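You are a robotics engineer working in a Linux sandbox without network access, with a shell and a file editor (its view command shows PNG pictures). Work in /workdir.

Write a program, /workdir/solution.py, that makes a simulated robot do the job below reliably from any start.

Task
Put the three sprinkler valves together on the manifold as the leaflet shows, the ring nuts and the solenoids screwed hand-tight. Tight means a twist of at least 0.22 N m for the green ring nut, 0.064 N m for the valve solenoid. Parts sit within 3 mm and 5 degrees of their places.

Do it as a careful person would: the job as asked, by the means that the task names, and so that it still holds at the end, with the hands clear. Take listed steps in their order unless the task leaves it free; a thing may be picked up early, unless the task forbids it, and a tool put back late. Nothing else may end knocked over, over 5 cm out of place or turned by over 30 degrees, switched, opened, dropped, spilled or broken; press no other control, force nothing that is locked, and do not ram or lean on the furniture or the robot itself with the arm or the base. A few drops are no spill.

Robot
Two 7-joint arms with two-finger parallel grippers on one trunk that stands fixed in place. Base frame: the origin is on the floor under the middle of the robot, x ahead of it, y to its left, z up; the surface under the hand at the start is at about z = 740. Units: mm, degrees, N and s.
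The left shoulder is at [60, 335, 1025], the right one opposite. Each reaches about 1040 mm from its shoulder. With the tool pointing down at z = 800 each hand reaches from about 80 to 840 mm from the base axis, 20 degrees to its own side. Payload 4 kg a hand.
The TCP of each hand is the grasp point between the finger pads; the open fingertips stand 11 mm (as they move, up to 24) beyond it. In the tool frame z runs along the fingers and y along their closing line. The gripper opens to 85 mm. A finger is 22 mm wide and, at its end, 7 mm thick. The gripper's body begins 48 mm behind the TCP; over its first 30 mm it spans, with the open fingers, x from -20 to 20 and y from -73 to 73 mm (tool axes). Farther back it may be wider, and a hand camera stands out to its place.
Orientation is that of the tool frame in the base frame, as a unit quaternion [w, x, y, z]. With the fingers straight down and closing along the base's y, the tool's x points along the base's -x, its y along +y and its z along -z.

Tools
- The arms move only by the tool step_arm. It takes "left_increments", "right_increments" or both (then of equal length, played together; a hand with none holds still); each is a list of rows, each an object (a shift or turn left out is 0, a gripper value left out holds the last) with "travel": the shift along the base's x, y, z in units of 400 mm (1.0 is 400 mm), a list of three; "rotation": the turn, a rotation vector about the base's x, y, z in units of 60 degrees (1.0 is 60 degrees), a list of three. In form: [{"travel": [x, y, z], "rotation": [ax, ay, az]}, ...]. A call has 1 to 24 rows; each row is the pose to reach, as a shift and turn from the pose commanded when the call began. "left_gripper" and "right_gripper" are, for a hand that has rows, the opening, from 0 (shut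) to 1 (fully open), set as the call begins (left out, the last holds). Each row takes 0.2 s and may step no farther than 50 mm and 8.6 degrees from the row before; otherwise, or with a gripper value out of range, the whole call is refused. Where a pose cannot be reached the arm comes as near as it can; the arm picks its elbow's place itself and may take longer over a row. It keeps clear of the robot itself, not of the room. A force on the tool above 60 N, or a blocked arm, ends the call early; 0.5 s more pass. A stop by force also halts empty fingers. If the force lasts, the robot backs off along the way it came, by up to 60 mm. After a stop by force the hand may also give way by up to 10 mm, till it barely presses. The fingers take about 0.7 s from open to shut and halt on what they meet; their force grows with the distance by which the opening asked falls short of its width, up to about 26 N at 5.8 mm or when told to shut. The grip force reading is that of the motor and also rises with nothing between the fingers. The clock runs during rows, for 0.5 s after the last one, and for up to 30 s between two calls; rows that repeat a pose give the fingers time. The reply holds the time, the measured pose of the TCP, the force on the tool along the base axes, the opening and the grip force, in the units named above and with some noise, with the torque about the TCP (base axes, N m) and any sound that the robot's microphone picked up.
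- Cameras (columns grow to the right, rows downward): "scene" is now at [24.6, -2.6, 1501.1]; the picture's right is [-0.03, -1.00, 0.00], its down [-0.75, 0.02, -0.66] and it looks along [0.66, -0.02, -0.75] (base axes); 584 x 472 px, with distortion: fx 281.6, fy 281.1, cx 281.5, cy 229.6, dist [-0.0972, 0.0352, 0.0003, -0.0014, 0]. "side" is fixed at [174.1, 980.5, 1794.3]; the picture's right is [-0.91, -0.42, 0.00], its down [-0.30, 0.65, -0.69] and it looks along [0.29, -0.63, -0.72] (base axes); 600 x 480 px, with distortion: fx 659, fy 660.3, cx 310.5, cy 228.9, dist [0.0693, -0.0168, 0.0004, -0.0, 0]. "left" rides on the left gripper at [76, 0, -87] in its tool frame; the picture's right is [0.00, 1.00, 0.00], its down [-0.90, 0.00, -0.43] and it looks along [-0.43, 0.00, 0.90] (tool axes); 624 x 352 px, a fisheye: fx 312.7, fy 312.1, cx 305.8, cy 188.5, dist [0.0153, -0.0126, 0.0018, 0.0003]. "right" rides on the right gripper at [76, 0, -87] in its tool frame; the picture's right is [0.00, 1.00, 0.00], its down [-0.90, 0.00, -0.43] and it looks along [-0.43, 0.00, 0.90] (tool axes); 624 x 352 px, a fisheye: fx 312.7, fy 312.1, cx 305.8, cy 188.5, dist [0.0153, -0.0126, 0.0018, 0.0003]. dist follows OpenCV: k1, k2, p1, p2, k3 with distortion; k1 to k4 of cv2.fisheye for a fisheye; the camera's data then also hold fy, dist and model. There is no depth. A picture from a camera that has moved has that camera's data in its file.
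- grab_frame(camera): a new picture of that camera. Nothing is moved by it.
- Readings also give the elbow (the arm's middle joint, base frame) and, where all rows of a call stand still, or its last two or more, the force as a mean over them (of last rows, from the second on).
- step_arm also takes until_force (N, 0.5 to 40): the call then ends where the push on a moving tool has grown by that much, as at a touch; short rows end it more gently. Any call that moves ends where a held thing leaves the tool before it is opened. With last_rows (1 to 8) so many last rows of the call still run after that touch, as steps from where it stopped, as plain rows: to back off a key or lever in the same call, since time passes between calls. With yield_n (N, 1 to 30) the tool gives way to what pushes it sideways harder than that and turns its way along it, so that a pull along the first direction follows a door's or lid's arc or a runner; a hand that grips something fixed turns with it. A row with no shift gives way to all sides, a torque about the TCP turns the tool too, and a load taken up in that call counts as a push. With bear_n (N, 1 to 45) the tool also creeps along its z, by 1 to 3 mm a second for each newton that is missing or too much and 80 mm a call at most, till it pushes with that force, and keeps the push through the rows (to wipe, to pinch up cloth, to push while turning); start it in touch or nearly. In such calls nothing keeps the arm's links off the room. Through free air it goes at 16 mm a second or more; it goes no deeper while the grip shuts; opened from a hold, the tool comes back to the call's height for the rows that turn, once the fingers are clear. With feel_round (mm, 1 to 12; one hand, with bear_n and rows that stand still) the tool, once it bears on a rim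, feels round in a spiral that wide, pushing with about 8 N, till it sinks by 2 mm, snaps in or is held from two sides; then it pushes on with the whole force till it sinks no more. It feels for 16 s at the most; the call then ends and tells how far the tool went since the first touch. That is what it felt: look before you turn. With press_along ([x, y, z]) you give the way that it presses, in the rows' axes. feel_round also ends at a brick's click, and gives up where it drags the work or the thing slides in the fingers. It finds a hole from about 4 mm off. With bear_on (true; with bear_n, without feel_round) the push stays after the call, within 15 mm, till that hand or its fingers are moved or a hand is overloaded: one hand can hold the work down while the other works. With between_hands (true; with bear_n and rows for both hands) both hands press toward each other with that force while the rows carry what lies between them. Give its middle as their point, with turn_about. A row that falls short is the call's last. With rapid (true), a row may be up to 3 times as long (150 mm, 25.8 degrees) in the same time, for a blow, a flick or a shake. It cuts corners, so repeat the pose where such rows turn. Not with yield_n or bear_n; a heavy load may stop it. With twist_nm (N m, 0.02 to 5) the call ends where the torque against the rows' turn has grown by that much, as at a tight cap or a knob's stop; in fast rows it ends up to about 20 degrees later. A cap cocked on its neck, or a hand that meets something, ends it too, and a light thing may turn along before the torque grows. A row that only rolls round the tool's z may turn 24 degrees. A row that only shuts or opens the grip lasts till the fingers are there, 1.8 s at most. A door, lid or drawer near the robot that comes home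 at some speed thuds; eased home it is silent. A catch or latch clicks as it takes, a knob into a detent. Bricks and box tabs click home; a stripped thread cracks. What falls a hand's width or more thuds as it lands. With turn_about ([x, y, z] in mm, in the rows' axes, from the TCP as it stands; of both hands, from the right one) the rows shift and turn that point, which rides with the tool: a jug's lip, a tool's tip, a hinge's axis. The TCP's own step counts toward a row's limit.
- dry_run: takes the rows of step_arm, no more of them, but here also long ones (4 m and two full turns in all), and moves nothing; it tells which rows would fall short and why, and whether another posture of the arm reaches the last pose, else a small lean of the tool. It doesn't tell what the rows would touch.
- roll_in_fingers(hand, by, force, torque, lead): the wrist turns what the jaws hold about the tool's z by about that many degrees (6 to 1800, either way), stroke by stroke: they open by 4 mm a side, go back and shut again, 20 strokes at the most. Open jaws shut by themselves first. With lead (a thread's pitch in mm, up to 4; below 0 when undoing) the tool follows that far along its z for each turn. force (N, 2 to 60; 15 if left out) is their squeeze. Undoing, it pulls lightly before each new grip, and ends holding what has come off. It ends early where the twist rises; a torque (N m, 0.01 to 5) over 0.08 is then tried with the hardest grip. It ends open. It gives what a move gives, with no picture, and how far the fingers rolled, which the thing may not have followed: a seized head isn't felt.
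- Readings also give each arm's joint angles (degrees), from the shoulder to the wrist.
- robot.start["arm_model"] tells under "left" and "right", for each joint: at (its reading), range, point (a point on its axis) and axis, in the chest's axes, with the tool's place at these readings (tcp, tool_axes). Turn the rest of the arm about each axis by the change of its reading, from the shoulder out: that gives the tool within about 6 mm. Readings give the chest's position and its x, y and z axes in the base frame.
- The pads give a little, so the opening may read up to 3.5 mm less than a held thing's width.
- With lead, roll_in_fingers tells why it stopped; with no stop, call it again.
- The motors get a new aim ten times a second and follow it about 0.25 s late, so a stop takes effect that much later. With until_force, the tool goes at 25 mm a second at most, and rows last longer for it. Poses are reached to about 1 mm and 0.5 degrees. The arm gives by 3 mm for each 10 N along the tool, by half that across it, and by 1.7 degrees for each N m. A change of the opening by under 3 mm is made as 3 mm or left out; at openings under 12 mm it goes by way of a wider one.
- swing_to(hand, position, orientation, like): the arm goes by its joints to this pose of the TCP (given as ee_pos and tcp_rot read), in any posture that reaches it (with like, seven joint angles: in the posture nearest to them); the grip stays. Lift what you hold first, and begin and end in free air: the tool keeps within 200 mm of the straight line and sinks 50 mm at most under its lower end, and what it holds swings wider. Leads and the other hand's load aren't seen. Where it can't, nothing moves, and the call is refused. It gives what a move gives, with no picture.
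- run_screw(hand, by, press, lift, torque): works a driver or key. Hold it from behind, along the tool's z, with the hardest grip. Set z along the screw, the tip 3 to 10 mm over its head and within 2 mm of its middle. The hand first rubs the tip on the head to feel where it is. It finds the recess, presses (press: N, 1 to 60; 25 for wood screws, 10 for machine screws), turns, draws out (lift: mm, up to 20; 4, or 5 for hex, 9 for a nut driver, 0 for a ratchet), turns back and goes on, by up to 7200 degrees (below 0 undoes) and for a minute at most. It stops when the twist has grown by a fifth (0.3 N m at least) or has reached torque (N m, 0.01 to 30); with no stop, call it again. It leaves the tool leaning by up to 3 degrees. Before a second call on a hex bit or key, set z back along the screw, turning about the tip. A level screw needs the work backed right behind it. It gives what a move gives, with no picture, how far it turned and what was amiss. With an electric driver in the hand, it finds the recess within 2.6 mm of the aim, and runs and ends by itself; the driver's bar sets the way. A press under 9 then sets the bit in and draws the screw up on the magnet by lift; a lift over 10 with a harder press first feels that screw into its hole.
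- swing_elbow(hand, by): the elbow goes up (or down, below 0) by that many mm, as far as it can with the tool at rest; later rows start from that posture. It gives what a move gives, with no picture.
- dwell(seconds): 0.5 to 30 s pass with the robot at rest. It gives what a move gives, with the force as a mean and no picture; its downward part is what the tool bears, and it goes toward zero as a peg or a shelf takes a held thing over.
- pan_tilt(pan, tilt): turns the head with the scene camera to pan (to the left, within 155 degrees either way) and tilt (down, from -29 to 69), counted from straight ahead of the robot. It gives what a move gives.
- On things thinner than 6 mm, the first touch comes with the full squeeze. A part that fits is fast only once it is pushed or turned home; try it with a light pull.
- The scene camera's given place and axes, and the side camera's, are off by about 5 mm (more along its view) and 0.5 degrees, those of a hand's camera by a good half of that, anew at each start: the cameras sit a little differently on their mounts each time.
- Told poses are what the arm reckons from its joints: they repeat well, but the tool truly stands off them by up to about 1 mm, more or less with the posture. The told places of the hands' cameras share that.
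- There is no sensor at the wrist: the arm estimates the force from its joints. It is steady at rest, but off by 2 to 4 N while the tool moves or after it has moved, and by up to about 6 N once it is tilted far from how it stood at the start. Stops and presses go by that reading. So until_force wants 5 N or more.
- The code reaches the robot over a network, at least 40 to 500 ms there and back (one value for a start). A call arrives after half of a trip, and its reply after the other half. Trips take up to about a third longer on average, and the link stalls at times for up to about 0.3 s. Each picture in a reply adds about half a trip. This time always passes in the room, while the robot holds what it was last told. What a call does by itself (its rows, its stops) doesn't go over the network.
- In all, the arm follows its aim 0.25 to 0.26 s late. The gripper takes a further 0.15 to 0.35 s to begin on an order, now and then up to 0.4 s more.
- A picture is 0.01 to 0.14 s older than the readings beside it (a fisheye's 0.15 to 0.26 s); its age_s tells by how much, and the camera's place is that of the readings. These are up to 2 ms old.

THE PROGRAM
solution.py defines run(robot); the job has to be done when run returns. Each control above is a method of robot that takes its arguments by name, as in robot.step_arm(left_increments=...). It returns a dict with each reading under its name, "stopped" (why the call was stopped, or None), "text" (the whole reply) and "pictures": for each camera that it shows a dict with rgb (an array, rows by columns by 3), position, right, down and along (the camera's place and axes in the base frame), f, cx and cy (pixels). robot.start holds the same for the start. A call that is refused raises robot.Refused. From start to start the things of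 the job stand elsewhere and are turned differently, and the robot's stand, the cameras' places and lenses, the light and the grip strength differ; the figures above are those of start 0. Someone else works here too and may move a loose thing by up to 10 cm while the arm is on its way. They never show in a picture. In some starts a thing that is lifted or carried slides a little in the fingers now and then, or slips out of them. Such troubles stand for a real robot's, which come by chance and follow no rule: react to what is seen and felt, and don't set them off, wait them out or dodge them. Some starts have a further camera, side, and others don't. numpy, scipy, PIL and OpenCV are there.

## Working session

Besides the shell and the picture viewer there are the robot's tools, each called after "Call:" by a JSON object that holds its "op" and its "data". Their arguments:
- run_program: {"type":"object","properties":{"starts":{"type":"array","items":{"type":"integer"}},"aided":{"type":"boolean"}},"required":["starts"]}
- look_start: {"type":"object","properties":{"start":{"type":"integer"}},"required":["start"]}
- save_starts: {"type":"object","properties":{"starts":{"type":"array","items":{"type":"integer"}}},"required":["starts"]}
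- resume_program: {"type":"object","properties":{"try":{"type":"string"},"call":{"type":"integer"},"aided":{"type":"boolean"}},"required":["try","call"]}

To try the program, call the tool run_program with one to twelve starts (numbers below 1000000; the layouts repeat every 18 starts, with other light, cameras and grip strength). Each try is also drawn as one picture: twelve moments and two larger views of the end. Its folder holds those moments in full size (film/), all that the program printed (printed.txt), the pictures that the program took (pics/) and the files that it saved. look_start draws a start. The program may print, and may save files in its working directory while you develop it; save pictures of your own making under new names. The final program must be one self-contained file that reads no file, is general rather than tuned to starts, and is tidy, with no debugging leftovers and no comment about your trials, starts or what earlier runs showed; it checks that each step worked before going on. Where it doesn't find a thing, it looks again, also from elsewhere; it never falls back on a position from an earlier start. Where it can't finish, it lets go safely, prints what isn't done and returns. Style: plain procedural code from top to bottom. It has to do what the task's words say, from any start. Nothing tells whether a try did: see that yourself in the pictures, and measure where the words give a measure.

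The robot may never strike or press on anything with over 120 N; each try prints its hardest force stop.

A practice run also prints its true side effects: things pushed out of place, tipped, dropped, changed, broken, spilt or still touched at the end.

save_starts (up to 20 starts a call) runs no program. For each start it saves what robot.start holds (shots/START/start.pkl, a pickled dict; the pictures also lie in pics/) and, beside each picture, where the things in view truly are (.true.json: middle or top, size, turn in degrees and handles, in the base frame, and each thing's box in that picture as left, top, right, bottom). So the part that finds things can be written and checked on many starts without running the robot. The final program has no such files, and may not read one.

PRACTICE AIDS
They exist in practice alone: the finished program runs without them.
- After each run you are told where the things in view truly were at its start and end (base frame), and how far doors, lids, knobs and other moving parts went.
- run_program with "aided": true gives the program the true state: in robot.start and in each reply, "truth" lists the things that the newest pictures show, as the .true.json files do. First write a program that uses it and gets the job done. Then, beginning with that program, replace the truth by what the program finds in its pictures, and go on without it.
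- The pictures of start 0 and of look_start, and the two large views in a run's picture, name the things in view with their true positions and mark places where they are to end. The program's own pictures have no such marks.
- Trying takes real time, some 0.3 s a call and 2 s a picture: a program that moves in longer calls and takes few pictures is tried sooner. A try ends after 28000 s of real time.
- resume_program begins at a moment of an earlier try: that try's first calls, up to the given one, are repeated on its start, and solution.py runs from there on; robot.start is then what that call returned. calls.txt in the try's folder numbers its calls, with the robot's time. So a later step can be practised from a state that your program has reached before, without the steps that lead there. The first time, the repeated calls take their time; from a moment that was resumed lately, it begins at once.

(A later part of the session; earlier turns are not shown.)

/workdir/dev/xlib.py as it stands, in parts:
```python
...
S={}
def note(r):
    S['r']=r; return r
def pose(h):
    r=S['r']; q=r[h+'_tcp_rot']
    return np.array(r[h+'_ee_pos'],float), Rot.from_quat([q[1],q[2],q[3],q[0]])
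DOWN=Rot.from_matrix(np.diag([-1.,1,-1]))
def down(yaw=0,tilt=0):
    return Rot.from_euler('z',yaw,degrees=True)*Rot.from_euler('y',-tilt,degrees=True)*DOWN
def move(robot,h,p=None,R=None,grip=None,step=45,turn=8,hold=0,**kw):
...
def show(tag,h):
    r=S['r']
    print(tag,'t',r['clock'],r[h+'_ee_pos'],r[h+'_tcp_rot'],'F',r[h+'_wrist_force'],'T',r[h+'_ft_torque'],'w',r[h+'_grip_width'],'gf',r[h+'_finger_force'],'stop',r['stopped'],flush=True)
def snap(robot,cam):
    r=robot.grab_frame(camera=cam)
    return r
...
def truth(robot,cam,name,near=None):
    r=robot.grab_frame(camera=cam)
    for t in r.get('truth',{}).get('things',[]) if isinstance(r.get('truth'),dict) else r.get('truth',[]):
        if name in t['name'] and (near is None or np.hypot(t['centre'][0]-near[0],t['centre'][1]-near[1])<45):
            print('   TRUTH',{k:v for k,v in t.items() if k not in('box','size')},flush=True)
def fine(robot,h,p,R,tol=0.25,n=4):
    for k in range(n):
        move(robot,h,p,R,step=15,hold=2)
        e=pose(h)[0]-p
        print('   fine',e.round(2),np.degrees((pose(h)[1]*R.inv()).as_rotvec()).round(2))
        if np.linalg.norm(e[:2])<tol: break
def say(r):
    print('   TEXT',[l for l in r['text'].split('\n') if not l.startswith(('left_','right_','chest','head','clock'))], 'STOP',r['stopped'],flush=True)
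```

```bash
cd /workdir; d=$(ls -d runs/* | tail -1); echo $d; cut -c1-330 $d/printed.txt; tail -3 $d/calls.txt
```

```text
runs/006_start0
a t 4.2 [514.2, 290.2, 849.8] [0.002, -0.001, 1.0, 0.0] F [-2.3, 0.1, 2.7] T [0.18, -0.27, -0.06] w 30.4 gf 0.1 stop None
null t 5.5 [514.2, 290.1, 850.0] [0.002, -0.001, 1.0, 0.0] F [-2.2, 0.1, 2.7] T [0.2, -0.26, -0.04] w 30.4 gf 0.0 stop None
null t 6.8 [514.2, 290.0, 850.0] [0.002, -0.001, 1.0, 0.0] F [-2.4, 0.0, 2.7] T [0.2, -0.25, -0.06] w 30.4 gf 0.0 stop None
null t 8.2 [514.2, 290.0, 850.0] [0.002, -0.001, 1.0, 0.0] F [-2.3, 0.0, 2.7] T [0.2, -0.25, -0.06] w 30.4 gf 0.1 stop None
0.3 [514.2, 290.0, 850.0] [0.002, -0.001, 1.0, 0.0]
0.3 [514.2, 290.0, 850.0] [0.002, -0.001, 1.0, 0.0]
0.3 [515.4, 289.8, 850.0] [0.002, -0.001, 1.0, 0.0]
-0.3 [515.3, 289.8, 850.0] [0.002, -0.001, 1.0, 0.0]
-0.3 [514.6, 290.0, 849.8] [0.002, -0.001, 1.0, 0.0]
-0.3 [514.6, 290.0, 849.9] [0.002, -0.001, 1.0, 0.0]
1 [514.6, 290.0, 849.9] [0.002, -0.001, 1.0, 0.0]
1 [516.3, 290.1, 850.2] [0.002, -0.001, 1.0, 0.0]
-2 [514.2, 290.0, 850.0] [0.002, -0.001, 1.0, 0.0]
   fine [-0.3 -0.2  0.1] [0.   0.11 0.23]
   fine [-0.2 -0.1  0.4] [0.   0.   0.23]
grip t 28.3 [514.8, 289.9, 783.4] [0.0, -0.002, 1.0, 0.0] F [-1.8, 1.0, 1.7] T [-0.06, -0.18, -0.06] w 12.1 gf 25.9 stop None
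   fine [-0.5 -0.2  0. ] [-0.23  0.11 -0.34]
   fine [-0.1 -0.1  0.4] [0.34 0.11 0.23]
   TRUTH {'name': 'valve diaphragm', 'centre': [567.0, -32.0, 825.0], 'yaw': -30.0, 'tilt': 0, 'foot_top_z': [812.0, 838.0]}
   TEXT ["left joints allow a turn about the tool's z of: [50.0, -350.0]", "stopped in row 10 (left hand): the force on the tool changed by as much as was asked; the commanded pose now lies on the row's line, as far along as the tool got"] STOP stopped in row 10 (left hand): the force on the tool changed by as much as was asked;
put t 40.0 [569.1, -31.6, 830.3] [0.0, 0.003, 1.0, 0.002] F [-1.8, 1.3, 1.7] T [-0.24, -0.09, 0.17] w 12.1 gf 26.2 stop stopped in row 10 (left hand): the force on the tool changed by as much as was asked; the commanded pose now lies on the row's line, as far along as the tool got
   TRUTH {'name': 'valve diaphragm', 'centre': [568.0, -32.0, 800.0], 'yaw': -31.0, 'tilt': 0, 'foot_top_z': [787.0, 813.0]}
   TRUTH {'name': 'valve diaphragm', 'centre': [568.0, -32.0, 800.0], 'yaw': -31.0, 'tilt': 0, 'foot_top_z': [787.0, 813.0]}
   fine [-0.5  0.2 -0.2] [0.11 0.11 0.  ]
   fine [-0.6  0.2 -0.3] [0.11 0.11 0.  ]
   fine [ 0.7 -0.7  0. ] [0.11 0.11 0.  ]
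   fine [-0.3  0.6  0.3] [-0.34 -0.46  0.  ]
grip t 57.2 [589.7, 322.6, 773.2] [0.004, 0.0, 1.0, -0.003] F [-0.8, 0.5, 2.9] T [0.03, 0.06, -0.04] w 17.1 gf 26.0 stop None
   fine [-0.1  0.2  0.6] [-0.11  0.11  0.  ]
   TRUTH {'name': 'valve spring', 'centre': [569.0, -32.0, 833.0], 'yaw': -147.0, 'tilt': 1, 'foot_top_z': [824.0, 842.0]}
   TEXT ["left joints allow a turn about the tool's z of: [50.0, -350.0]", "stopped in row 10 (left hand): the force on the tool changed by as much as was asked; the commanded pose now lies on the row's line, as far along as the tool got"] STOP stopped in row 10 (left hand): the force on the tool changed by as much as was asked;
put t 67.3 [568.8, -32.4, 832.2] [0.0, 0.0, 1.0, -0.001] F [-1.1, 0.8, 3.1] T [-0.04, 0.04, -0.05] w 17.1 gf 25.9 stop stopped in row 10 (left hand): the force on the tool changed by as much as was asked; the commanded pose now lies on the row's line, as far along as the tool got
   TRUTH {'name': 'valve spring', 'centre': [569.0, -33.0, 808.0], 'yaw': -147.0, 'tilt': 1, 'foot_top_z': [799.0, 817.0]}
   TRUTH {'name': 'valve spring', 'centre': [569.0, -33.0, 808.0], 'yaw': -147.0, 'tilt': 0, 'foot_top_z': [799.0, 817.0]}
   fine [-0.3  0.8 -0.1] [-0.11  0.34  0.11]
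   fine [ 0.3 -0.5  0. ] [-0.11 -0.23  0.11]
   fine [ 0.  -0.1  0.4] [ 0.11 -0.34 -0.23]
grip t 82.8 [345.0, -60.2, 776.5] [0.003, 0.002, 1.0, 0.001] F [-0.5, 0.1, 2.4] T [0.03, 0.01, -0.04] w 32.9 gf 25.6 stop None
   fine [-0.5 -0.4 -0.5] [-0.34  0.11  0.23]
   fine [-0.5  0.1  0.8] [ 0.23  0.   -0.34]
   fine [ 0.4 -0.5 -0.4] [-0.34  0.    0.23]
   fine [ 0.5  0.3 -0.8] [0.23 0.   0.23]
   TRUTH {'name': 'valve bonnet', 'centre': [569.0, -32.0, 842.0], 'yaw': -175.0, 'tilt': 0, 'foot_top_z': [825.0, 858.0]}
   TEXT ["left joints allow a turn about the tool's z of: [50.0, -350.0]"] STOP None
put t 96.6 [568.8, -32.1, 836.3] [0.0, 0.003, 1.0, 0.002] F [-2.9, 3.4, 3.9] T [-0.42, -0.23, -0.04] w 32.9 gf 26.0 stop None
   TRUTH {'name': 'valve bonnet', 'centre': [569.0, -33.0, 816.0], 'yaw': -175.0, 'tilt': 0, 'foot_top_z': [800.0, 833.0]}
   TRUTH {'name': 'valve bonnet', 'centre': [569.0, -33.0, 816.0], 'yaw': -175.0, 'tilt': 0, 'foot_top_z': [800.0, 833.0]}
   fine [-22.  -24.7 174.9] [  0.16  -0.49 -15.85]
   fine [-22.  -21.7 159.9] [  0.16  -0.98 -15.11]
   fine [-21.6 -20.  151.1] [  0.08  -1.06 -14.63]
   fine [-22.5 -18.1 143.9] [  0.08  -1.06 -14.06]
grip t 118.1 [477.5, -251.2, 907.0] [0.007, -0.615, 0.788, -0.005] F [0.8, -0.2, -0.3] T [-0.01, 0.2, 0.13] w 0.0 gf 16.1 stop None
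   fine [ -82.  -185.2   56.6] [ -0.32  -1.14 -12.59]
   fine [ -78.4 -172.3   52.6] [ -0.16  -1.62 -12.09]
   fine [ -75.4 -160.8   48.8] [ -0.16  -1.62 -11.61]
   fine [ -73.2 -154.    46.8] [ -0.24  -1.54 -11.61]
   TEXT ['right hand out of reach, approached as far as the arm can: row 2 (row 2: joint 6, 7 at its end (1 is at the shoulder); short by 4.0 mm and 1.0 degrees)', "right joints allow a turn about the tool's z of: [350.0, 0.0]"] STOP None
put t 210.9 [526.9, -85.7, 833.4] [-0.013, -0.609, 0.793, -0.008] F [1.5, -1.4, -0.3] T [0.19, 0.21, -0.06] w 0.0 gf 15.7 stop None
141 209.7 s step_arm
142 210.9 s step_arm
143 211.4 s grab_frame
```

```bash
cd /workdir; awk '$2>95 && $2<112' runs/006_start0/calls.txt | tr '\n' ';'
cat > dev/e4.py <<'E'
def run(robot):
    note(robot.start)
    V=np.array([568.7,-32.5,0])
    h='right'; R=down(-60)
    move(robot,h,[500,-233,950],R,grip=1)
    p=np.array([500,-233,763.])
    move(robot,h,p+[0,0,25],R); move(robot,h,p,R,step=15,hold=2)
    move(robot,h,grip=0,hold=4); show('grip',h); move(robot,h,[p[0],p[1],910],R)
    move(robot,h,V+[0,0,910],R); fine(robot,h,V+[0,0,865],R,n=1); truth(robot,h,'nut',V)
    say(move(robot,h,V+[0,0,835],R,step=5,until_force=7)); show('put',h)
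    say(move(robot,h,V+[0,0,815],R,step=2,until_force=7)); show('put',h); truth(robot,h,'',V)
    for k in range(5):
        r=note(robot.roll_in_fingers(hand=h,by=240,force=15,torque=0.3,lead=3)); say(r); show('roll',h); print([k for k in r if 'roll' in k]); truth(robot,h,'nut',V); truth(robot,h,'manif')
        if r['stopped']: break
    move(robot,h,V+[0,0,900],R); truth(robot,h,'',V)
E
cat dev/xlib.py dev/e4.py > solution.py
```

```text
59 96.6 s step_arm;60 97.1 s grab_frame;61 99.8 s step_arm;62 101.2 s step_arm;63 101.6 s grab_frame;64 105.1 s step_arm;65 108.1 s step_arm;66 109.2 s step_arm;67 110.3 s step_arm;68 111.5 s step_arm;
```

Call:
{"op": "resume_program", "data": {"try": "runs/006_start0", "call": 64, "aided": true}}

```text
start 0: the program ran to its end; ended at 227 s after 25 calls; force stops 0; side effects: none; picture: runs/007_start0/film.png
truly, at the start (base frame, mm): sprinkler manifold middle [551.0, 62.0, 773.0], turned 92.0 degrees; valve diaphragm middle [514.0, 290.0, 753.0], turned -30.0 degrees; valve spring middle [590.0, 322.0, 749.0], turned -148.0 degrees; valve bonnet middle [345.0, -60.0, 756.0], turned -176.0 degrees; valve diaphragm middle [781.0, 388.0, 753.0], turned 146.0 degrees; valve spring middle [430.0, 165.0, 749.0], turned 166.0 degrees; valve bonnet middle [403.0, -154.0, 756.0], turned -100.0 degrees; valve diaphragm middle [678.0, 109.0, 753.0], turned -14.0 degrees; valve spring middle [656.0, 330.0, 749.0], turned 119.0 degrees; valve bonnet middle [587.0, -146.0, 756.0], turned 110.0 degrees; green ring nut middle [500.0, -233.0, 749.0], turned 78.0 degrees; valve solenoid middle [461.0, -151.0, 754.0], turned -124.0 degrees; green ring nut middle [413.0, -340.0, 749.0], turned 122.0 degrees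; valve solenoid middle [404.0, 223.0, 754.0], turned -44.0 degrees; green ring nut middle [636.0, -281.0, 749.0], turned -90.0 degrees; valve solenoid middle [330.0, 359.0, 754.0], turned -30.0 degrees
truly, at the end (base frame, mm): sprinkler manifold middle [552.0, 62.0, 773.0], turned 91.0 degrees; valve diaphragm middle [568.0, -33.0, 800.0], turned -32.0 degrees; valve spring middle [569.0, -34.0, 808.0], turned -148.0 degrees; valve bonnet middle [568.0, -33.0, 816.0], turned -177.0 degrees; valve diaphragm middle [781.0, 388.0, 753.0], turned 146.0 degrees; valve spring middle [430.0, 165.0, 749.0], turned 166.0 degrees; valve bonnet middle [403.0, -154.0, 756.0], turned -100.0 degrees; valve diaphragm middle [678.0, 109.0, 753.0], turned -14.0 degrees; valve spring middle [656.0, 330.0, 749.0], turned 119.0 degrees; valve bonnet middle [587.0, -146.0, 756.0], turned 110.0 degrees; green ring nut middle [568.0, -33.0, 805.0], turned -111.0 degrees; valve solenoid middle [461.0, -151.0, 754.0], turned -124.0 degrees; green ring nut middle [413.0, -340.0, 749.0], turned 122.0 degrees; valve solenoid middle [404.0, 223.0, 754.0], turned -44.0 degrees; green ring nut middle [636.0, -281.0, 749.0], turned -90.0 degrees; valve solenoid middle [330.0, 359.0, 754.0], turned -30.0 degrees
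': [803.0, 822.0]}
   TEXT ['fingers rolled: 240.0', 'strokes: 2'] STOP None
roll t 137.4 [569.0, -33.0, 824.4] [0.0, -0.499, 0.866, 0.002] F [-0.3, 0.2, 0.8] T [-0.12, -0.01, 0.01] w 73.2 gf 0.2 stop None
['fingers rolled']
   TRUTH {'name': 'green ring nut', 'centre': [568.0, -32.0, 810.0], 'yaw': -162.0, 'tilt': 0, 'foot_top_z': [801.0, 820.0]}
   TRUTH {'name': 'sprinkler manifold', 'centre': [550.0, 62.0, 773.0], 'yaw': 92.0, 'tilt': 0, 'foot_top_z': [740.0, 806.0]}
   TEXT ['fingers rolled: 240.0', 'strokes: 3'] STOP None
roll t 168.8 [568.9, -32.8, 822.5] [-0.002, 1.0, -0.004, -0.003] F [0.6, -0.9, -0.6] T [0.09, 0.08, 0.01] w 73.2 gf 0.1 stop None
['fingers rolled']
   TRUTH {'name': 'green ring nut', 'centre': [568.0, -32.0, 808.0], 'yaw': -42.0, 'tilt': 0, 'foot_top_z': [799.0, 817.0]}
   TRUTH {'name': 'sprinkler manifold', 'centre': [550.0, 62.0, 773.0], 'yaw': 92.0, 'tilt': 0, 'foot_top_z': [740.0, 806.0]}
   TEXT ['fingers rolled: 240.0', 'strokes: 3'] STOP None
roll t 191.1 [568.6, -33.0, 820.4] [-0.004, 0.866, -0.5, -0.001] F [0.4, -1.4, -0.9] T [0.3, 0.1, 0.08] w 73.2 gf 0.0 stop None
['fingers rolled']
   TRUTH {'name': 'green ring nut', 'centre': [568.0, -33.0, 807.0], 'yaw': 78.0, 'tilt': 0, 'foot_top_z': [798.0, 816.0]}
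   TRUTH {'name': 'sprinkler manifold', 'centre': [550.0, 61.0, 773.0], 'yaw': 92.0, 'tilt': 0, 'foot_top_z': [740.0, 806.0]}
   TEXT ['fingers rolled: 181.0', 'strokes: 4', 'stopped: the twist at the wrist rose to the torque asked for'] STOP the twist at the wrist rose to the torque asked for
roll t 220.5 [568.8, -33.6, 819.5] [-0.001, 0.992, -0.127, -0.005] F [0.9, 0.1, -0.1] T [0.08, 0.19, -0.1] w 74.1 gf 0.0 stop the twist at the wrist rose to the torque asked for
['fingers rolled']
   TRUTH {'name': 'green ring nut', 'centre': [568.0, -33.0, 805.0], 'yaw': -111.0, 'tilt': 0, 'foot_top_z': [796.0, 814.0]}
   TRUTH {'name': 'sprinkler manifold', 'centre': [552.0, 62.0, 773.0], 'yaw': 91.0, 'tilt': 0, 'foot_top_z': [740.0, 806.0]}
   TRUTH {'name': 'valve diaphragm', 'centre': [568.0, -33.0, 800.0], 'yaw': -32.0, 'tilt': 0, 'foot_top_z': [787.0, 813.0]}
   TRUTH {'name': 'valve spring', 'centre': [569.0, -34.0, 808.0], 'yaw': -148.0, 'tilt': 0, 'foot_top_z': [799.0, 817.0]}
   TRUTH {'name': 'valve bonnet', 'centre': [568.0, -33.0, 816.0], 'yaw': -177.0, 'tilt': 0, 'foot_top_z': [800.0, 833.0]}
   TRUTH {'name': 'green ring nut', 'centre': [568.0, -33.0, 805.0], 'yaw': -111.0, 'tilt': 0, 'foot_top_z': [796.0, 814.0]}
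```

```bash
cd /workdir; d=$(ls -d runs/* | tail -1); echo $d; cut -c1-400 $d/printed.txt | head -30; tail -3 $d/calls.txt
```

```text
runs/007_start0
grip t 113.7 [500.3, -233.6, 763.4] [0.001, 0.501, 0.865, 0.0] F [0.3, -0.4, -0.5] T [0.13, 0.04, 0.02] w 58.9 gf 26.0 stop None
   fine [-0.4  0.8 -0.6] [0.   0.   0.25]
   TRUTH {'name': 'green ring nut', 'centre': [568.0, -32.0, 850.0], 'yaw': 78.0, 'tilt': 0, 'foot_top_z': [841.0, 859.0]}
   TEXT ["right joints allow a turn about the tool's z of: [300.0, -120.0]"] STOP None
put t 123.6 [569.0, -32.2, 835.1] [0.0, 0.502, 0.865, 0.0] F [0.9, -0.2, 0.6] T [0.02, 0.14, 0.22] w 58.9 gf 25.5 stop None
   TEXT ["right joints allow a turn about the tool's z of: [300.0, -120.0]", "stopped in row 9 (right hand): the force on the tool changed by as much as was asked; the commanded pose now lies on the row's line, as far along as the tool got"] STOP stopped in row 9 (right hand): the force on the tool changed by as much as was asked; the commanded pose now lies on the row's line, as far along as the 
put t 126.2 [569.1, -32.5, 826.8] [0.0, 0.502, 0.865, 0.0] F [1.0, -1.1, 0.8] T [0.02, 0.22, 0.1] w 58.9 gf 25.6 stop stopped in row 9 (right hand): the force on the tool changed by as much as was asked; the commanded pose now lies on the row's line, as far along as the tool got
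   TRUTH {'name': 'valve diaphragm', 'centre': [569.0, -33.0, 800.0], 'yaw': -31.0, 'tilt': 0, 'foot_top_z': [787.0, 813.0]}
   TRUTH {'name': 'valve spring', 'centre': [569.0, -33.0, 808.0], 'yaw': -146.0, 'tilt': 0, 'foot_top_z': [799.0, 817.0]}
   TRUTH {'name': 'valve bonnet', 'centre': [569.0, -32.0, 816.0], 'yaw': -175.0, 'tilt': 0, 'foot_top_z': [800.0, 833.0]}
   TRUTH {'name': 'green ring nut', 'centre': [568.0, -32.0, 812.0], 'yaw': 78.0, 'tilt': 0, 'foot_top_z': [803.0, 822.0]}
   TEXT ['fingers rolled: 240.0', 'strokes: 2'] STOP None
roll t 137.4 [569.0, -33.0, 824.4] [0.0, -0.499, 0.866, 0.002] F [-0.3, 0.2, 0.8] T [-0.12, -0.01, 0.01] w 73.2 gf 0.2 stop None
['fingers rolled']
   TRUTH {'name': 'green ring nut', 'centre': [568.0, -32.0, 810.0], 'yaw': -162.0, 'tilt': 0, 'foot_top_z': [801.0, 820.0]}
   TRUTH {'name': 'sprinkler manifold', 'centre': [550.0, 62.0, 773.0], 'yaw': 92.0, 'tilt': 0, 'foot_top_z': [740.0, 806.0]}
   TEXT ['fingers rolled: 240.0', 'strokes: 3'] STOP None
roll t 168.8 [568.9, -32.8, 822.5] [-0.002, 1.0, -0.004, -0.003] F [0.6, -0.9, -0.6] T [0.09, 0.08, 0.01] w 73.2 gf 0.1 stop None
['fingers rolled']
   TRUTH {'name': 'green ring nut', 'centre': [568.0, -32.0, 808.0], 'yaw': -42.0, 'tilt': 0, 'foot_top_z': [799.0, 817.0]}
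   TRUTH {'name': 'sprinkler manifold', 'centre': [550.0, 62.0, 773.0], 'yaw': 92.0, 'tilt': 0, 'foot_top_z': [740.0, 806.0]}
   TEXT ['fingers rolled: 240.0', 'strokes: 3'] STOP None
roll t 191.1 [568.6, -33.0, 820.4] [-0.004, 0.866, -0.5, -0.001] F [0.4, -1.4, -0.9] T [0.3, 0.1, 0.08] w 73.2 gf 0.0 stop None
['fingers rolled']
   TRUTH {'name': 'green ring nut', 'centre': [568.0, -33.0, 807.0], 'yaw': 78.0, 'tilt': 0, 'foot_top_z': [798.0, 816.0]}
   TRUTH {'name': 'sprinkler manifold', 'centre': [550.0, 61.0, 773.0], 'yaw': 92.0, 'tilt': 0, 'foot_top_z': [740.0, 806.0]}
   TEXT ['fingers rolled: 181.0', 'strokes: 4', 'stopped: the twist at the wrist rose to the torque asked for'] STOP the twist at the wrist rose to the torque asked for
roll t 220.5 [568.8, -33.6, 819.5] [-0.001, 0.992, -0.127, -0.005] F [0.9, 0.1, -0.1] T [0.08, 0.19, -0.1] w 74.1 gf 0.0 stop the twist at the wrist rose to the torque asked for
['fingers rolled']
   TRUTH {'name': 'green ring nut', 'centre': [568.0, -33.0, 805.0], 'yaw': -111.0, 'tilt': 0, 'foot_top_z': [796.0, 814.0]}
87 221.5 s grab_frame
88 226.0 s step_arm
89 226.4 s grab_frame
```

```bash
cd /workdir; cat >> dev/xlib.py <<'E'
def yaws(robot,cam,names,near):
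    r=robot.grab_frame(camera=cam)
    T=r['truth']['things'] if isinstance(r.get('truth'),dict) else r.get('truth',[])
    return [(t['name'][-8:],t['centre'],t['yaw'],t['tilt']) for t in T if any(n in t['name'] for n in names) and (np.hypot(t['centre'][0]-near[0],t['centre'][1]-near[1])<30 or 'manif' in t['name'])]
def rel(robot,h,d=(0,0,0),w=(0,0,0),n=1,hold=2,grip=None,**kw):
    rows=[{'travel':list(np.array(d)*k/n/400),'rotation':list(np.array(w)*k/n/60)} for k in range(1,n+1)]
    a={h+'_increments':rows+[rows[-1]]*hold}
    if grip is not None: a[h+'_gripper']=grip
    return note(robot.step_arm(**a,**kw))
def yaw(h):
    return round((pose(h)[1]*DOWN.inv()).as_euler('zyx',degrees=True)[0],1)
E
cat > dev/e5.py <<'E'
def run(robot):
    note(robot.start); note(robot.dwell(seconds=0.5))
    h='right'; V=[568,-33]
    rel(robot,h,w=(0,0,70),n=10)
    rel(robot,h,w=(0,0,-6),n=1)
    def log(tag):
        r=S['r']; print(tag,yaw(h),r[h+'_ee_pos'],'F',r[h+'_wrist_force'],'Tz',r[h+'_ft_torque'][2],r[h+'_grip_width'],yaws(robot,h,['nut','manif'],V),[l for l in r['text'].split('\n') if not l.startswith(('left','right','chest','head','clock'))],flush=True)
    log('open')
    rel(robot,h,grip=0,hold=4); log('grip')
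    rel(robot,h,d=(0,0,-6),n=3); log('press')
    for k in range(16):
        rel(robot,h,w=(0,0,-2)); log('cw')
    for k in range(16):
        rel(robot,h,w=(0,0,3)); log('ccw')
E
cat dev/xlib.py dev/e5.py > solution.py; tail -8 runs/007_start0/calls.txt
```

```text
82 191.1 s roll_in_fingers
83 191.5 s grab_frame
84 192.1 s grab_frame
85 220.5 s roll_in_fingers
86 220.9 s grab_frame
87 221.5 s grab_frame
88 226.0 s step_arm
89 226.4 s grab_frame
```

Call:
{"op": "resume_program", "data": {"try": "runs/007_start0", "call": 87, "aided": true}}

```text
start 0: the program ran to its end; ended at 300 s after 72 calls; force stops 0; side effects: valve ring is still touched; picture: runs/008_start0/film.png
truly, at the start (base frame, mm): sprinkler manifold middle [551.0, 62.0, 773.0], turned 92.0 degrees; valve diaphragm middle [514.0, 290.0, 753.0], turned -30.0 degrees; valve spring middle [590.0, 322.0, 749.0], turned -148.0 degrees; valve bonnet middle [345.0, -60.0, 756.0], turned -176.0 degrees; valve diaphragm middle [781.0, 388.0, 753.0], turned 146.0 degrees; valve spring middle [430.0, 165.0, 749.0], turned 166.0 degrees; valve bonnet middle [403.0, -154.0, 756.0], turned -100.0 degrees; valve diaphragm middle [678.0, 109.0, 753.0], turned -14.0 degrees; valve spring middle [656.0, 330.0, 749.0], turned 119.0 degrees; valve bonnet middle [587.0, -146.0, 756.0], turned 110.0 degrees; green ring nut middle [500.0, -233.0, 749.0], turned 78.0 degrees; valve solenoid middle [461.0, -151.0, 754.0], turned -124.0 degrees; green ring nut middle [413.0, -340.0, 749.0], turned 122.0 degrees; valve solenoid middle [404.0, 223.0, 754.0], turned -44.0 degrees; green ring nut middle [636.0, -281.0, 749.0], turned -90.0 degrees; valve solenoid middle [330.0, 359.0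, 754.0], turned -30.0 degrees
truly, at the end (base frame, mm): sprinkler manifold middle [555.0, 62.0, 773.0], turned 88.0 degrees; valve bonnet middle [568.0, -34.0, 816.0], turned -179.0 degrees; valve diaphragm middle [781.0, 388.0, 753.0], turned 146.0 degrees; valve spring middle [430.0, 165.0, 749.0], turned 166.0 degrees; valve bonnet middle [403.0, -154.0, 756.0], turned -100.0 degrees; valve diaphragm middle [689.0, 106.0, 753.0], turned -10.0 degrees; valve spring middle [656.0, 330.0, 749.0], turned 119.0 degrees; valve bonnet middle [587.0, -146.0, 756.0], turned 110.0 degrees; green ring nut middle [567.0, -34.0, 805.0], turned -81.0 degrees; valve solenoid middle [461.0, -151.0, 754.0], turned -124.0 degrees; green ring nut middle [413.0, -340.0, 749.0], turned 122.0 degrees; valve solenoid middle [404.0, 223.0, 754.0], turned -44.0 degrees; green ring nut middle [636.0, -281.0, 749.0], turned -90.0 degrees; valve solenoid middle [330.0, 359.0, 754.0], turned -30.0 degrees; solenoid holder middle [365.0, 100.0, 749.0], turned -90.0 degrees; leaflet middle [848.0, 28.0, 873.0], turned -93.0 degrees
.0, 0), ('ring nut', [567.0, -33.0, 805.0], -126.0, 0)] []
ccw -157.0 [568.8, -32.5, 815.6] F [-0.9, -0.4, 5.6] Tz -0.45 58.0 [('manifold', [569.0, 64.0, 773.0], 80.0, 0), ('ring nut', [567.0, -33.0, 805.0], -123.0, 0)] []
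ccw -154.1 [568.9, -32.9, 815.7] F [0.0, -1.3, 3.9] Tz -0.11 58.0 [('manifold', [565.0, 63.0, 773.0], 83.0, 0), ('ring nut', [567.0, -33.0, 805.0], -120.0, 0)] []
ccw -151.0 [568.9, -32.5, 815.4] F [1.4, 0.3, 3.4] Tz -0.03 58.0 [('manifold', [560.0, 63.0, 773.0], 85.0, 0), ('ring nut', [567.0, -33.0, 805.0], -117.0, 0)] []
ccw -148.1 [569.0, -33.1, 815.3] F [1.4, 0.9, 3.6] Tz -0.34 58.0 [('manifold', [556.0, 62.0, 773.0], 88.0, 0), ('ring nut', [567.0, -34.0, 805.0], -114.0, 0)] []
ccw -144.7 [569.1, -33.1, 815.3] F [0.8, -1.0, 4.3] Tz -0.31 58.0 [('manifold', [555.0, 62.0, 773.0], 88.0, 0), ('ring nut', [567.0, -34.0, 805.0], -111.0, 0)] []
ccw -141.6 [569.1, -33.0, 815.3] F [-1.0, 0.0, 5.7] Tz 0.12 58.0 [('manifold', [555.0, 62.0, 773.0], 88.0, 0), ('ring nut', [567.0, -34.0, 805.0], -108.0, 0)] []
ccw -138.5 [569.0, -33.0, 815.3] F [-0.1, -0.7, 4.6] Tz -0.07 58.0 [('manifold', [555.0, 62.0, 773.0], 88.0, 0), ('ring nut', [567.0, -34.0, 805.0], -105.0, 0)] []
ccw -135.7 [569.0, -33.0, 815.3] F [-1.1, -0.4, 4.7] Tz -0.09 58.0 [('manifold', [555.0, 62.0, 773.0], 88.0, 0), ('ring nut', [567.0, -34.0, 805.0], -102.0, 0)] []
ccw -132.6 [569.0, -32.9, 815.3] F [-0.7, -0.3, 4.2] Tz -0.09 58.0 [('manifold', [555.0, 62.0, 773.0], 88.0, 0), ('ring nut', [567.0, -34.0, 805.0], -99.0, 0)] []
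ccw -129.4 [568.9, -32.9, 815.3] F [-0.2, -0.7, 4.4] Tz -0.11 58.0 [('manifold', [555.0, 62.0, 773.0], 88.0, 0), ('ring nut', [567.0, -34.0, 805.0], -96.0, 0)] []
ccw -126.6 [568.9, -32.9, 815.3] F [-1.3, -1.2, 5.3] Tz -0.04 58.0 [('manifold', [555.0, 62.0, 773.0], 88.0, 0), ('ring nut', [567.0, -34.0, 805.0], -93.0, 0)] []
ccw -123.8 [568.9, -32.8, 815.3] F [-0.4, -1.3, 5.3] Tz 0.01 58.0 [('manifold', [555.0, 62.0, 773.0], 88.0, 0), ('ring nut', [567.0, -34.0, 805.0], -90.0, 0)] []
ccw -120.5 [568.9, -32.8, 815.4] F [0.1, -0.9, 3.4] Tz -0.05 58.0 [('manifold', [555.0, 62.0, 773.0], 88.0, 0), ('ring nut', [567.0, -34.0, 805.0], -87.0, 0)] []
ccw -117.7 [568.8, -32.8, 815.4] F [-0.8, -1.2, 5.1] Tz 0.01 58.0 [('manifold', [555.0, 62.0, 773.0], 88.0, 0), ('ring nut', [567.0, -34.0, 805.0], -84.0, 0)] []
ccw -114.7 [568.8, -32.8, 815.4] F [0.6, -1.1, 4.9] Tz -0.05 58.0 [('manifold', [555.0, 62.0, 773.0], 88.0, 0), ('ring nut', [567.0, -34.0, 805.0], -81.0, 0)] []
```

```bash
cd /workdir; d=$(ls -d runs/* | tail -1); echo $d; sed -e "s/'//g; s/\.0\b//g" $d/printed.txt | cut -c1-200 | head -24
```

```text
runs/008_start0
open -130.5 [568.8, -33.7, 819.4] F [1, -0.9, 0.1] Tz -0.03 74.1 [(manifold, [552, 62, 773], 91, 0), (ring nut, [568, -33, 805], -111, 0)] []
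grip -130.5 [568.7, -33.7, 819.4] F [0.8, -1, 0.2] Tz 0.17 58.9 [(manifold, [552, 62, 773], 91, 0), (ring nut, [568, -33, 805], -111, 0)] []
press -130.3 [568.7, -33.7, 819.4] F [-2.1, -2.7, 8.9] Tz -0.02 58.9 [(manifold, [552, 62, 773], 91, 0), (ring nut, [568, -33, 805], -111, 0)] []
cw -131.5 [568.9, -33.3, 819.1] F [-0.9, -2.3, 9.2] Tz 0.44 58.9 [(manifold, [552, 62, 773], 91, 0), (ring nut, [568, -33, 805], -111, 0)] []
cw -133.8 [569.6, -32.8, 818.7] F [-0.4, -1.5, 7.8] Tz 0.4 58.9 [(manifold, [552, 62, 773], 91, 0), (ring nut, [568, -33, 805], -111, 0)] []
cw -135.8 [569.6, -32.8, 818.4] F [-0.1, -1.9, 8.1] Tz 0.4 58.9 [(manifold, [552, 62, 773], 91, 0), (ring nut, [568, -33, 805], -111, 0)] []
cw -137.8 [569.5, -33, 817.7] F [0.6, -1.1, 6.8] Tz 0.5 58.9 [(manifold, [552, 62, 773], 91, 0), (ring nut, [568, -33, 805], -112, 0)] []
cw -140 [569.5, -33, 817.4] F [0.2, -2.2, 6.6] Tz 0.29 58.9 [(manifold, [552, 62, 773], 91, 0), (ring nut, [568, -33, 805], -112, 0)] []
cw -141.9 [569.9, -32.7, 817.1] F [0.8, -0.1, 5] Tz 0.25 58.3 [(manifold, [552, 62, 773], 91, 0), (ring nut, [568, -33, 805], -112, 0)] []
cw -144 [569.7, -33, 816.9] F [0, -2.1, 6.9] Tz 0.3 58 [(manifold, [552, 62, 773], 91, 0), (ring nut, [568, -33, 805], -112, 0)] []
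cw -145.6 [569.8, -32.9, 816.8] F [0.3, -0.8, 4.6] Tz 0.41 58 [(manifold, [552, 62, 773], 90, 0), (ring nut, [568, -33, 805], -112, 0)] []
cw -147.7 [569.6, -32.8, 816.6] F [-0.1, -0.6, 4.7] Tz 0.12 58 [(manifold, [554, 62, 773], 89, 0), (ring nut, [568, -33, 805], -114, 0)] []
cw -150 [569.5, -32.8, 816.6] F [0.1, -0.2, 5.4] Tz -0.07 58 [(manifold, [557, 62, 773], 87, 0), (ring nut, [567, -33, 805], -116, 0)] []
cw -151.9 [569.5, -32.6, 816.4] F [0.4, -0.2, 4.3] Tz 0.18 58 [(manifold, [560, 63, 773], 85, 0), (ring nut, [567, -33, 805], -118, 0)] []
cw -153.9 [569.1, -32.6, 816.3] F [0.9, -1, 2.7] Tz 0.53 58 [(manifold, [563, 63, 773], 83, 0), (ring nut, [567, -33, 805], -119, 0)] []
cw -155.9 [569.5, -32.7, 816.2] F [-0.7, -1, 5.1] Tz -0.05 58 [(manifold, [567, 63, 773], 82, 0), (ring nut, [568, -33, 805], -121, 0)] []
cw -158.1 [569.2, -32.8, 816] F [0.6, -2.4, 4.3] Tz 0.1 58 [(manifold, [569, 63, 773], 80, 0), (ring nut, [567, -33, 805], -123, 0)] []
cw -160.1 [569.1, -32.7, 815.9] F [1.6, -0.5, 4.3] Tz 0.22 58 [(manifold, [573, 63, 773], 78, 0), (ring nut, [567, -33, 805], -125, 0)] []
cw -162.2 [569.3, -33.1, 815.9] F [0.6, -2.5, 3.3] Tz 0.58 58 [(manifold, [576, 62, 773], 76, 0), (ring nut, [567, -33, 805], -127, 0)] []
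ccw -160.2 [568.5, -33.1, 815.8] F [0.2, -2.1, 4.5] Tz -0.6 58 [(manifold, [573, 63, 773], 77, 0), (ring nut, [567, -33, 805], -126, 0)] []
ccw -157 [568.8, -32.5, 815.6] F [-0.9, -0.4, 5.6] Tz -0.45 58 [(manifold, [569, 64, 773], 80, 0), (ring nut, [567, -33, 805], -123, 0)] []
ccw -154.1 [568.9, -32.9, 815.7] F [0, -1.3, 3.9] Tz -0.11 58 [(manifold, [565, 63, 773], 83, 0), (ring nut, [567, -33, 805], -120, 0)] []
ccw -151 [568.9, -32.5, 815.4] F [1.4, 0.3, 3.4] Tz -0.03 58 [(manifold, [560, 63, 773], 85, 0), (ring nut, [567, -33, 805], -117, 0)] []
ccw -148.1 [569, -33.1, 815.3] F [1.4, 0.9, 3.6] Tz -0.34 58 [(manifold, [556, 62, 773], 88, 0), (ring nut, [567, -34, 805], -114, 0)] []
```

```bash
cd /workdir; cat > dev/e6.py <<'E'
def run(robot):
    note(robot.start); note(robot.dwell(seconds=0.5))
    move(robot,'right',[450,-350,1000])
    h='left'; V=np.array([568.3,-33,0])
    u=np.array([0.5,0.866,0]); c=np.array([330,359,754.])-7*u
    R=down(60,30); z=R.apply([0,0,1]); p=c-17*z
    r=robot.dry_run(left_increments=[{'travel':[0.3,0,0]},{'travel':[1.5,0,0]},{'rotation':[0,0,-3]}]); print(r)
    r=robot.dry_run(left_increments=[{'travel':[0.1,0,0]},{'rotation':[0,0,3]}]); print(r)
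    move(robot,h,p+[0,0,120],R,grip=0.55); move(robot,h,p+[0,0,40],R,hold=2); snap(robot,h); move(robot,h,p,R,step=15,hold=2)
    move(robot,h,grip=0,hold=4); show('grip',h); move(robot,h,p+[0,0,120],R); print(yaws(robot,h,['solen'],c))
    R=down(90,-60); z=R.apply([0,0,1]); c=np.array([365,160,758+19.]); p=c-17*z
    move(robot,h,p+[0,0,100],R); move(robot,h,p+[0,0,20],R,hold=2); show('over',h); print(S['r']['left_joint angles'],yaws(robot,h,['solen'],c)); snap(robot,'scene'); snap(robot,'side')
    say(move(robot,h,p+[0,0,-3],R,step=3,until_force=6)); show('in',h); print(yaws(robot,h,['solen'],c))
    move(robot,h,grip=0.55,hold=3); move(robot,h,p-40*z+[0,0,20],R); print(yaws(robot,h,['solen'],c))
    move(robot,h,[365,200,900],down(60)); R=down(60)
    move(robot,h,[365,160,840],R,hold=2); snap(robot,h); move(robot,h,[365,160,796],R,step=15,hold=2)
    move(robot,h,grip=0,hold=4); show('grip',h); move(robot,h,[365,160,920],R); move(robot,h,V+[0,0,920],R)
    move(robot,h,V+[0,0,895],R,hold=2); show('over',h); print(yaws(robot,h,['solen','bonn'],V))
    say(move(robot,h,V+[0,0,865],R,step=2,until_force=6)); show('put',h); print(yaws(robot,h,['solen','bonn'],V))
    for k in range(7):
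        r=note(robot.roll_in_fingers(hand=h,by=240,force=15,torque=0.08,lead=2)); say(r); show('roll',h); print(yaws(robot,h,['solen','bonn','manif'],V))
        if r['stopped']: break
E
cat dev/xlib.py dev/e6.py > solution.py
```

```text
(no output)
```

Call:
{"op": "resume_program", "data": {"try": "runs/007_start0", "call": 89, "aided": true}}

```text
start 0: the program ran to its end; ended at 283 s after 34 calls; force stops 0; side effects: none; picture: runs/009_start0/film.png
truly, at the start (base frame, mm): sprinkler manifold middle [551.0, 62.0, 773.0], turned 92.0 degrees; valve diaphragm middle [514.0, 290.0, 753.0], turned -30.0 degrees; valve spring middle [590.0, 322.0, 749.0], turned -148.0 degrees; valve bonnet middle [345.0, -60.0, 756.0], turned -176.0 degrees; valve diaphragm middle [781.0, 388.0, 753.0], turned 146.0 degrees; valve spring middle [430.0, 165.0, 749.0], turned 166.0 degrees; valve bonnet middle [403.0, -154.0, 756.0], turned -100.0 degrees; valve diaphragm middle [678.0, 109.0, 753.0], turned -14.0 degrees; valve spring middle [656.0, 330.0, 749.0], turned 119.0 degrees; valve bonnet middle [587.0, -146.0, 756.0], turned 110.0 degrees; green ring nut middle [500.0, -233.0, 749.0], turned 78.0 degrees; valve solenoid middle [461.0, -151.0, 754.0], turned -124.0 degrees; green ring nut middle [413.0, -340.0, 749.0], turned 122.0 degrees; valve solenoid middle [404.0, 223.0, 754.0], turned -44.0 degrees; green ring nut middle [636.0, -281.0, 749.0], turned -90.0 degrees; valve solenoid middle [330.0, 359.0, 754.0], turned -30.0 degrees
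truly, at the end (base frame, mm): sprinkler manifold middle [552.0, 62.0, 773.0], turned 91.0 degrees; valve bonnet middle [568.0, -33.0, 816.0], turned -177.0 degrees; valve diaphragm middle [781.0, 388.0, 753.0], turned 146.0 degrees; valve spring middle [430.0, 165.0, 749.0], turned 166.0 degrees; valve bonnet middle [403.0, -154.0, 756.0], turned -100.0 degrees; valve diaphragm middle [678.0, 109.0, 753.0], turned -14.0 degrees; valve spring middle [656.0, 330.0, 749.0], turned 119.0 degrees; valve bonnet middle [587.0, -146.0, 756.0], turned 110.0 degrees; green ring nut middle [568.0, -33.0, 805.0], turned -111.0 degrees; valve solenoid middle [461.0, -151.0, 754.0], turned -124.0 degrees; green ring nut middle [413.0, -340.0, 749.0], turned 122.0 degrees; valve solenoid middle [404.0, 223.0, 754.0], turned -44.0 degrees; green ring nut middle [636.0, -281.0, 749.0], turned -90.0 degrees; valve solenoid middle [330.0, 359.0, 754.0], turned -30.0 degrees; solenoid holder middle [365.0, 100.0, 749.0], turned -90.0 degrees; leaflet middle [848.0, 28.0, 873.0], turned -93.0 degrees
size': [59.0, 59.0, 18.0], 'yaw': -111.0, 'tilt': 0, 'foot_top_z': [796.0, 814.0]}, {'name': 'valve solenoid', 'centre': [461.0, -151.0, 754.0], 'size': [28.0, 28.0, 47.0], 'yaw': -124.0, 'tilt': 90, 'foot_top_z': [735.0, 773.0]}, {'name': 'green ring nut', 'centre': [413.0, -340.0, 749.0], 'size': [59.0, 59.0, 18.0], 'yaw': 122.0, 'tilt': 0, 'foot_top_z': [740.0, 758.0]}, {'name': 'valve solenoid', 'centre': [404.0, 223.0, 754.0], 'size': [28.0, 28.0, 47.0], 'yaw': -44.0, 'tilt': 90, 'foot_top_z': [736.0, 772.0]}, {'name': 'green ring nut', 'centre': [636.0, -281.0, 749.0], 'size': [59.0, 59.0, 18.0], 'yaw': -90.0, 'tilt': 0, 'foot_top_z': [740.0, 758.0]}, {'name': 'valve solenoid', 'centre':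 [330.0, 359.0, 754.0], 'size': [28.0, 28.0, 47.0], 'yaw': -30.0, 'tilt': 90, 'foot_top_z': [736.0, 772.0]}, {'name': 'solenoid holder', 'centre': [365.0, 100.0, 749.0], 'size': [180.0, 50.0, 18.0], 'yaw': -90.0, 'tilt': 0, 'foot_top_z': [740.0, 758.0]}], 'pictures': {}}
grip t 244.1 [324.0, 345.2, 824.7] [0.222, -0.484, 0.836, 0.134] F [-0.8, 1.4, 2.1] T [-0.41, 0.07, -0.16] w 0.0 gf 20.3 stop None
[('solenoid', [330.0, 359.0, 754.0], -30.0, 90)]
over t 251.1 [364.4, 174.4, 804.5] [-0.353, -0.611, 0.614, -0.354] F [0.0, 1.7, 0.1] T [0.26, 0.21, 0.22] w 0.0 gf 20.2 stop None
[-67.3, 110.8, -91.1, 127.3, 71.1, 53.2, 40.5] []
   TEXT ["left joints allow a turn about the tool's z of: [130.0, -360.0]"] STOP None
in t 255.2 [365.6, 174.6, 782.3] [0.355, 0.612, -0.612, 0.353] F [1.1, -0.4, -0.2] T [0.56, 0.43, 0.2] w 0.0 gf 20.6 stop None
[]
[]
grip t 269.6 [365.6, 160.4, 796.2] [0.0, -0.5, 0.866, 0.0] F [-1.7, 1.1, 2.5] T [-0.07, -0.25, -0.03] w 0.0 gf 21.1 stop None
over t 275.0 [568.1, -33.2, 895.6] [0.0, -0.5, 0.866, -0.001] F [-1.6, 1.8, 2.1] T [-0.15, -0.1, -0.09] w 0.0 gf 21.2 stop None
[('e bonnet', [568.0, -33.0, 816.0], -177.0, 0)]
   TEXT ["left joints allow a turn about the tool's z of: [120.0, -280.0]"] STOP None
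put t 279.6 [568.6, -32.4, 863.9] [0.0, -0.5, 0.866, 0.0] F [-0.6, 1.9, 3.8] T [-0.27, 0.09, -0.03] w 0.0 gf 21.2 stop None
[('e bonnet', [568.0, -33.0, 816.0], -177.0, 0)]
   TEXT ['fingers rolled: 0.0', 'strokes: 0', 'stopped: the jaws are shut, and hold nothing'] STOP the jaws are shut, and hold nothing
roll t 282.5 [568.6, -32.5, 864.3] [0.0, -0.5, 0.866, 0.0] F [-0.6, 2.0, 3.7] T [-0.28, 0.09, -0.03] w 0.0 gf 21.1 stop the jaws are shut, and hold nothing
[('manifold', [552.0, 62.0, 773.0], 91.0, 0), ('e bonnet', [568.0, -33.0, 816.0], -177.0, 0)]
```

```bash
cd /workdir; d=$(ls -d runs/* | tail -1); echo $d; sed -e "s/'//g; s/\.0\b//g" $d/printed.txt | cut -c1-900 | head -20; tail -12 $d/calls.txt | tr '\n' ';'
```

```text
runs/009_start0
{stopped: None, text: left hand would fall short: row 2, 3 (row 2: joint 7 at its end (1 is at the shoulder); short by 297 mm and 0 degrees; another posture of the arm reaches the last pose), left hand would fall short: row 2, 3 (row 2: joint 7 at its end (1 is at the shoulder); short by 297 mm and 0 degrees; another posture of the arm reaches the last pose), truth: [{name: sprinkler manifold, centre: [552, 62, 773], size: [300, 160, 66], yaw: 91, tilt: 0, foot_top_z: [740, 806]}, {name: valve bonnet, centre: [568, -33, 816], size: [45, 45, 33], yaw: -177, tilt: 0, foot_top_z: [800, 833]}, {name: valve diaphragm, centre: [781, 388, 753], size: [37, 37, 26], yaw: 146, tilt: 0, foot_top_z: [740, 766]}, {name: valve spring, centre: [430, 165, 749], size: [18, 17, 18], yaw: 166, tilt: 0, foot_top_z: [740, 758]}, {name: valve bonnet, centre: [403, -154, 756], size: [45, 45, 33], yaw: -100, ti
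{stopped: None, text: every row is in reach, every row is in reach: , truth: [{name: sprinkler manifold, centre: [552, 62, 773], size: [300, 160, 66], yaw: 91, tilt: 0, foot_top_z: [740, 806]}, {name: valve bonnet, centre: [568, -33, 816], size: [45, 45, 33], yaw: -177, tilt: 0, foot_top_z: [800, 833]}, {name: valve diaphragm, centre: [781, 388, 753], size: [37, 37, 26], yaw: 146, tilt: 0, foot_top_z: [740, 766]}, {name: valve spring, centre: [430, 165, 749], size: [18, 17, 18], yaw: 166, tilt: 0, foot_top_z: [740, 758]}, {name: valve bonnet, centre: [403, -154, 756], size: [45, 45, 33], yaw: -100, tilt: 0, foot_top_z: [740, 773]}, {name: valve diaphragm, centre: [678, 109, 753], size: [37, 37, 26], yaw: -14, tilt: 0, foot_top_z: [740, 766]}, {name: valve spring, centre: [656, 330, 749], size: [18, 17, 18], yaw: 119, tilt: 0, foot_top_z: [740, 758]}, {name: valve bonnet, centre: [587, -1
grip t 244.1 [324, 345.2, 824.7] [0.222, -0.484, 0.836, 0.134] F [-0.8, 1.4, 2.1] T [-0.41, 0.07, -0.16] w 0 gf 20.3 stop None
[(solenoid, [330, 359, 754], -30, 90)]
over t 251.1 [364.4, 174.4, 804.5] [-0.353, -0.611, 0.614, -0.354] F [0, 1.7, 0.1] T [0.26, 0.21, 0.22] w 0 gf 20.2 stop None
[-67.3, 110.8, -91.1, 127.3, 71.1, 53.2, 40.5] []
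   TEXT ["left joints allow a turn about the tools z of: [130, -360]"] STOP None
in t 255.2 [365.6, 174.6, 782.3] [0.355, 0.612, -0.612, 0.353] F [1.1, -0.4, -0.2] T [0.56, 0.43, 0.2] w 0 gf 20.6 stop None
[]
[]
grip t 269.6 [365.6, 160.4, 796.2] [0, -0.5, 0.866, 0] F [-1.7, 1.1, 2.5] T [-0.07, -0.25, -0.03] w 0 gf 21.1 stop None
over t 275 [568.1, -33.2, 895.6] [0, -0.5, 0.866, -0.001] F [-1.6, 1.8, 2.1] T [-0.15, -0.1, -0.09] w 0 gf 21.2 stop None
[(e bonnet, [568, -33, 816], -177, 0)]
   TEXT ["left joints allow a turn about the tools z of: [120, -280]"] STOP None
put t 279.6 [568.6, -32.4, 863.9] [0, -0.5, 0.866, 0] F [-0.6, 1.9, 3.8] T [-0.27, 0.09, -0.03] w 0 gf 21.2 stop None
[(e bonnet, [568, -33, 816], -177, 0)]
   TEXT [fingers rolled: 0, strokes: 0, stopped: the jaws are shut, and hold nothing] STOP the jaws are shut, and hold nothing
roll t 282.5 [568.6, -32.5, 864.3] [0, -0.5, 0.866, 0] F [-0.6, 2, 3.7] T [-0.28, 0.09, -0.03] w 0 gf 21.1 stop the jaws are shut, and hold nothing
[(manifold, [552, 62, 773], 91, 0), (e bonnet, [568, -33, 816], -177, 0)]
112 264.5 s step_arm;113 264.9 s grab_frame;114 266.9 s step_arm;115 269.6 s step_arm;116 271.0 s step_arm;117 273.5 s step_arm;118 275.0 s step_arm;119 275.4 s grab_frame;120 279.6 s step_arm;121 279.9 s grab_frame;122 282.5 s roll_in_fingers;123 283.0 s grab_frame;
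```

```bash
cd /workdir; cat > dev/e7.py <<'E'
def run(robot):
    note(robot.start); note(robot.dwell(seconds=0.5))
    h='right'; V=[568,-33]
    def log(tag,pic=True):
        r=S['r']; y=yaws(robot,h,['nut','manif'],V) if pic else []
        print(tag,yaw(h),r[h+'_ee_pos'][2],'Fz',r[h+'_wrist_force'][2],'Tz',r[h+'_ft_torque'][2],r[h+'_grip_width'],[t[2] for t in y],[l[:110] for l in r['text'].split('\n') if not l.startswith(('left','right','chest','head','clock'))],flush=True)
    rel(robot,h,w=(0,0,160),n=20)
    for t in (0.02,0.04,0.07,0.1):
        rel(robot,h,w=(0,0,-15),n=10,hold=0,twist_nm=t); log(f'free {t}',False)
    rel(robot,h,grip=0,hold=4); log('grip')
    for t in (0.1,0.15,0.2,0.25,0.3):
        rel(robot,h,w=(0,0,-8),n=12,hold=0,twist_nm=t); log(f'cw {t}')
        rel(robot,h,grip=0.8,hold=3); rel(robot,h,w=(0,0,3)); rel(robot,h,w=(0,0,-3)); rel(robot,h,grip=0,hold=4)
    for t in (0.3,0.4,0.5,0.7,1.0):
        rel(robot,h,n=1,hold=3,bear_n=12); log('bear',False)
        rel(robot,h,w=(0,0,-12),n=12,hold=0,twist_nm=t,bear_n=12); log(f'cw {t}')
        rel(robot,h,grip=0.8,hold=3); move(robot,h,[*pose(h)[0][:2],820]); rel(robot,h,w=(0,0,3)); rel(robot,h,w=(0,0,-3)); rel(robot,h,grip=0,hold=4)
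    rel(robot,h,grip=0.9,hold=3); move(robot,h,[*pose(h)[0][:2],950])
    h='left'
    for p,R,like in (([500,335,950],down(150),[0,25,0,100,0,55,0]),([500,200,950],down(60),[17,25,0,100,0,55,70]),([330,400,950],down(200),[-13,-5,0,125,0,60,-37])):
        q=R.as_quat(); r=note(robot.swing_to(hand=h,position=p,orientation=[q[3],*q[:3]],like=like)); show('swing',h); say(r); print(r['left_joint angles'],r['left_elbow'])
    r=note(robot.swing_elbow(hand=h,by=-60)); show('elbow',h); say(r); print(r['left_joint angles'],r['left_elbow'])
    r=note(robot.swing_elbow(hand=h,by=200)); show('elbow',h); say(r); print(r['left_joint angles'],r['left_elbow'])
E
cat dev/xlib.py dev/e7.py > solution.py
```

```text
(no output)
```

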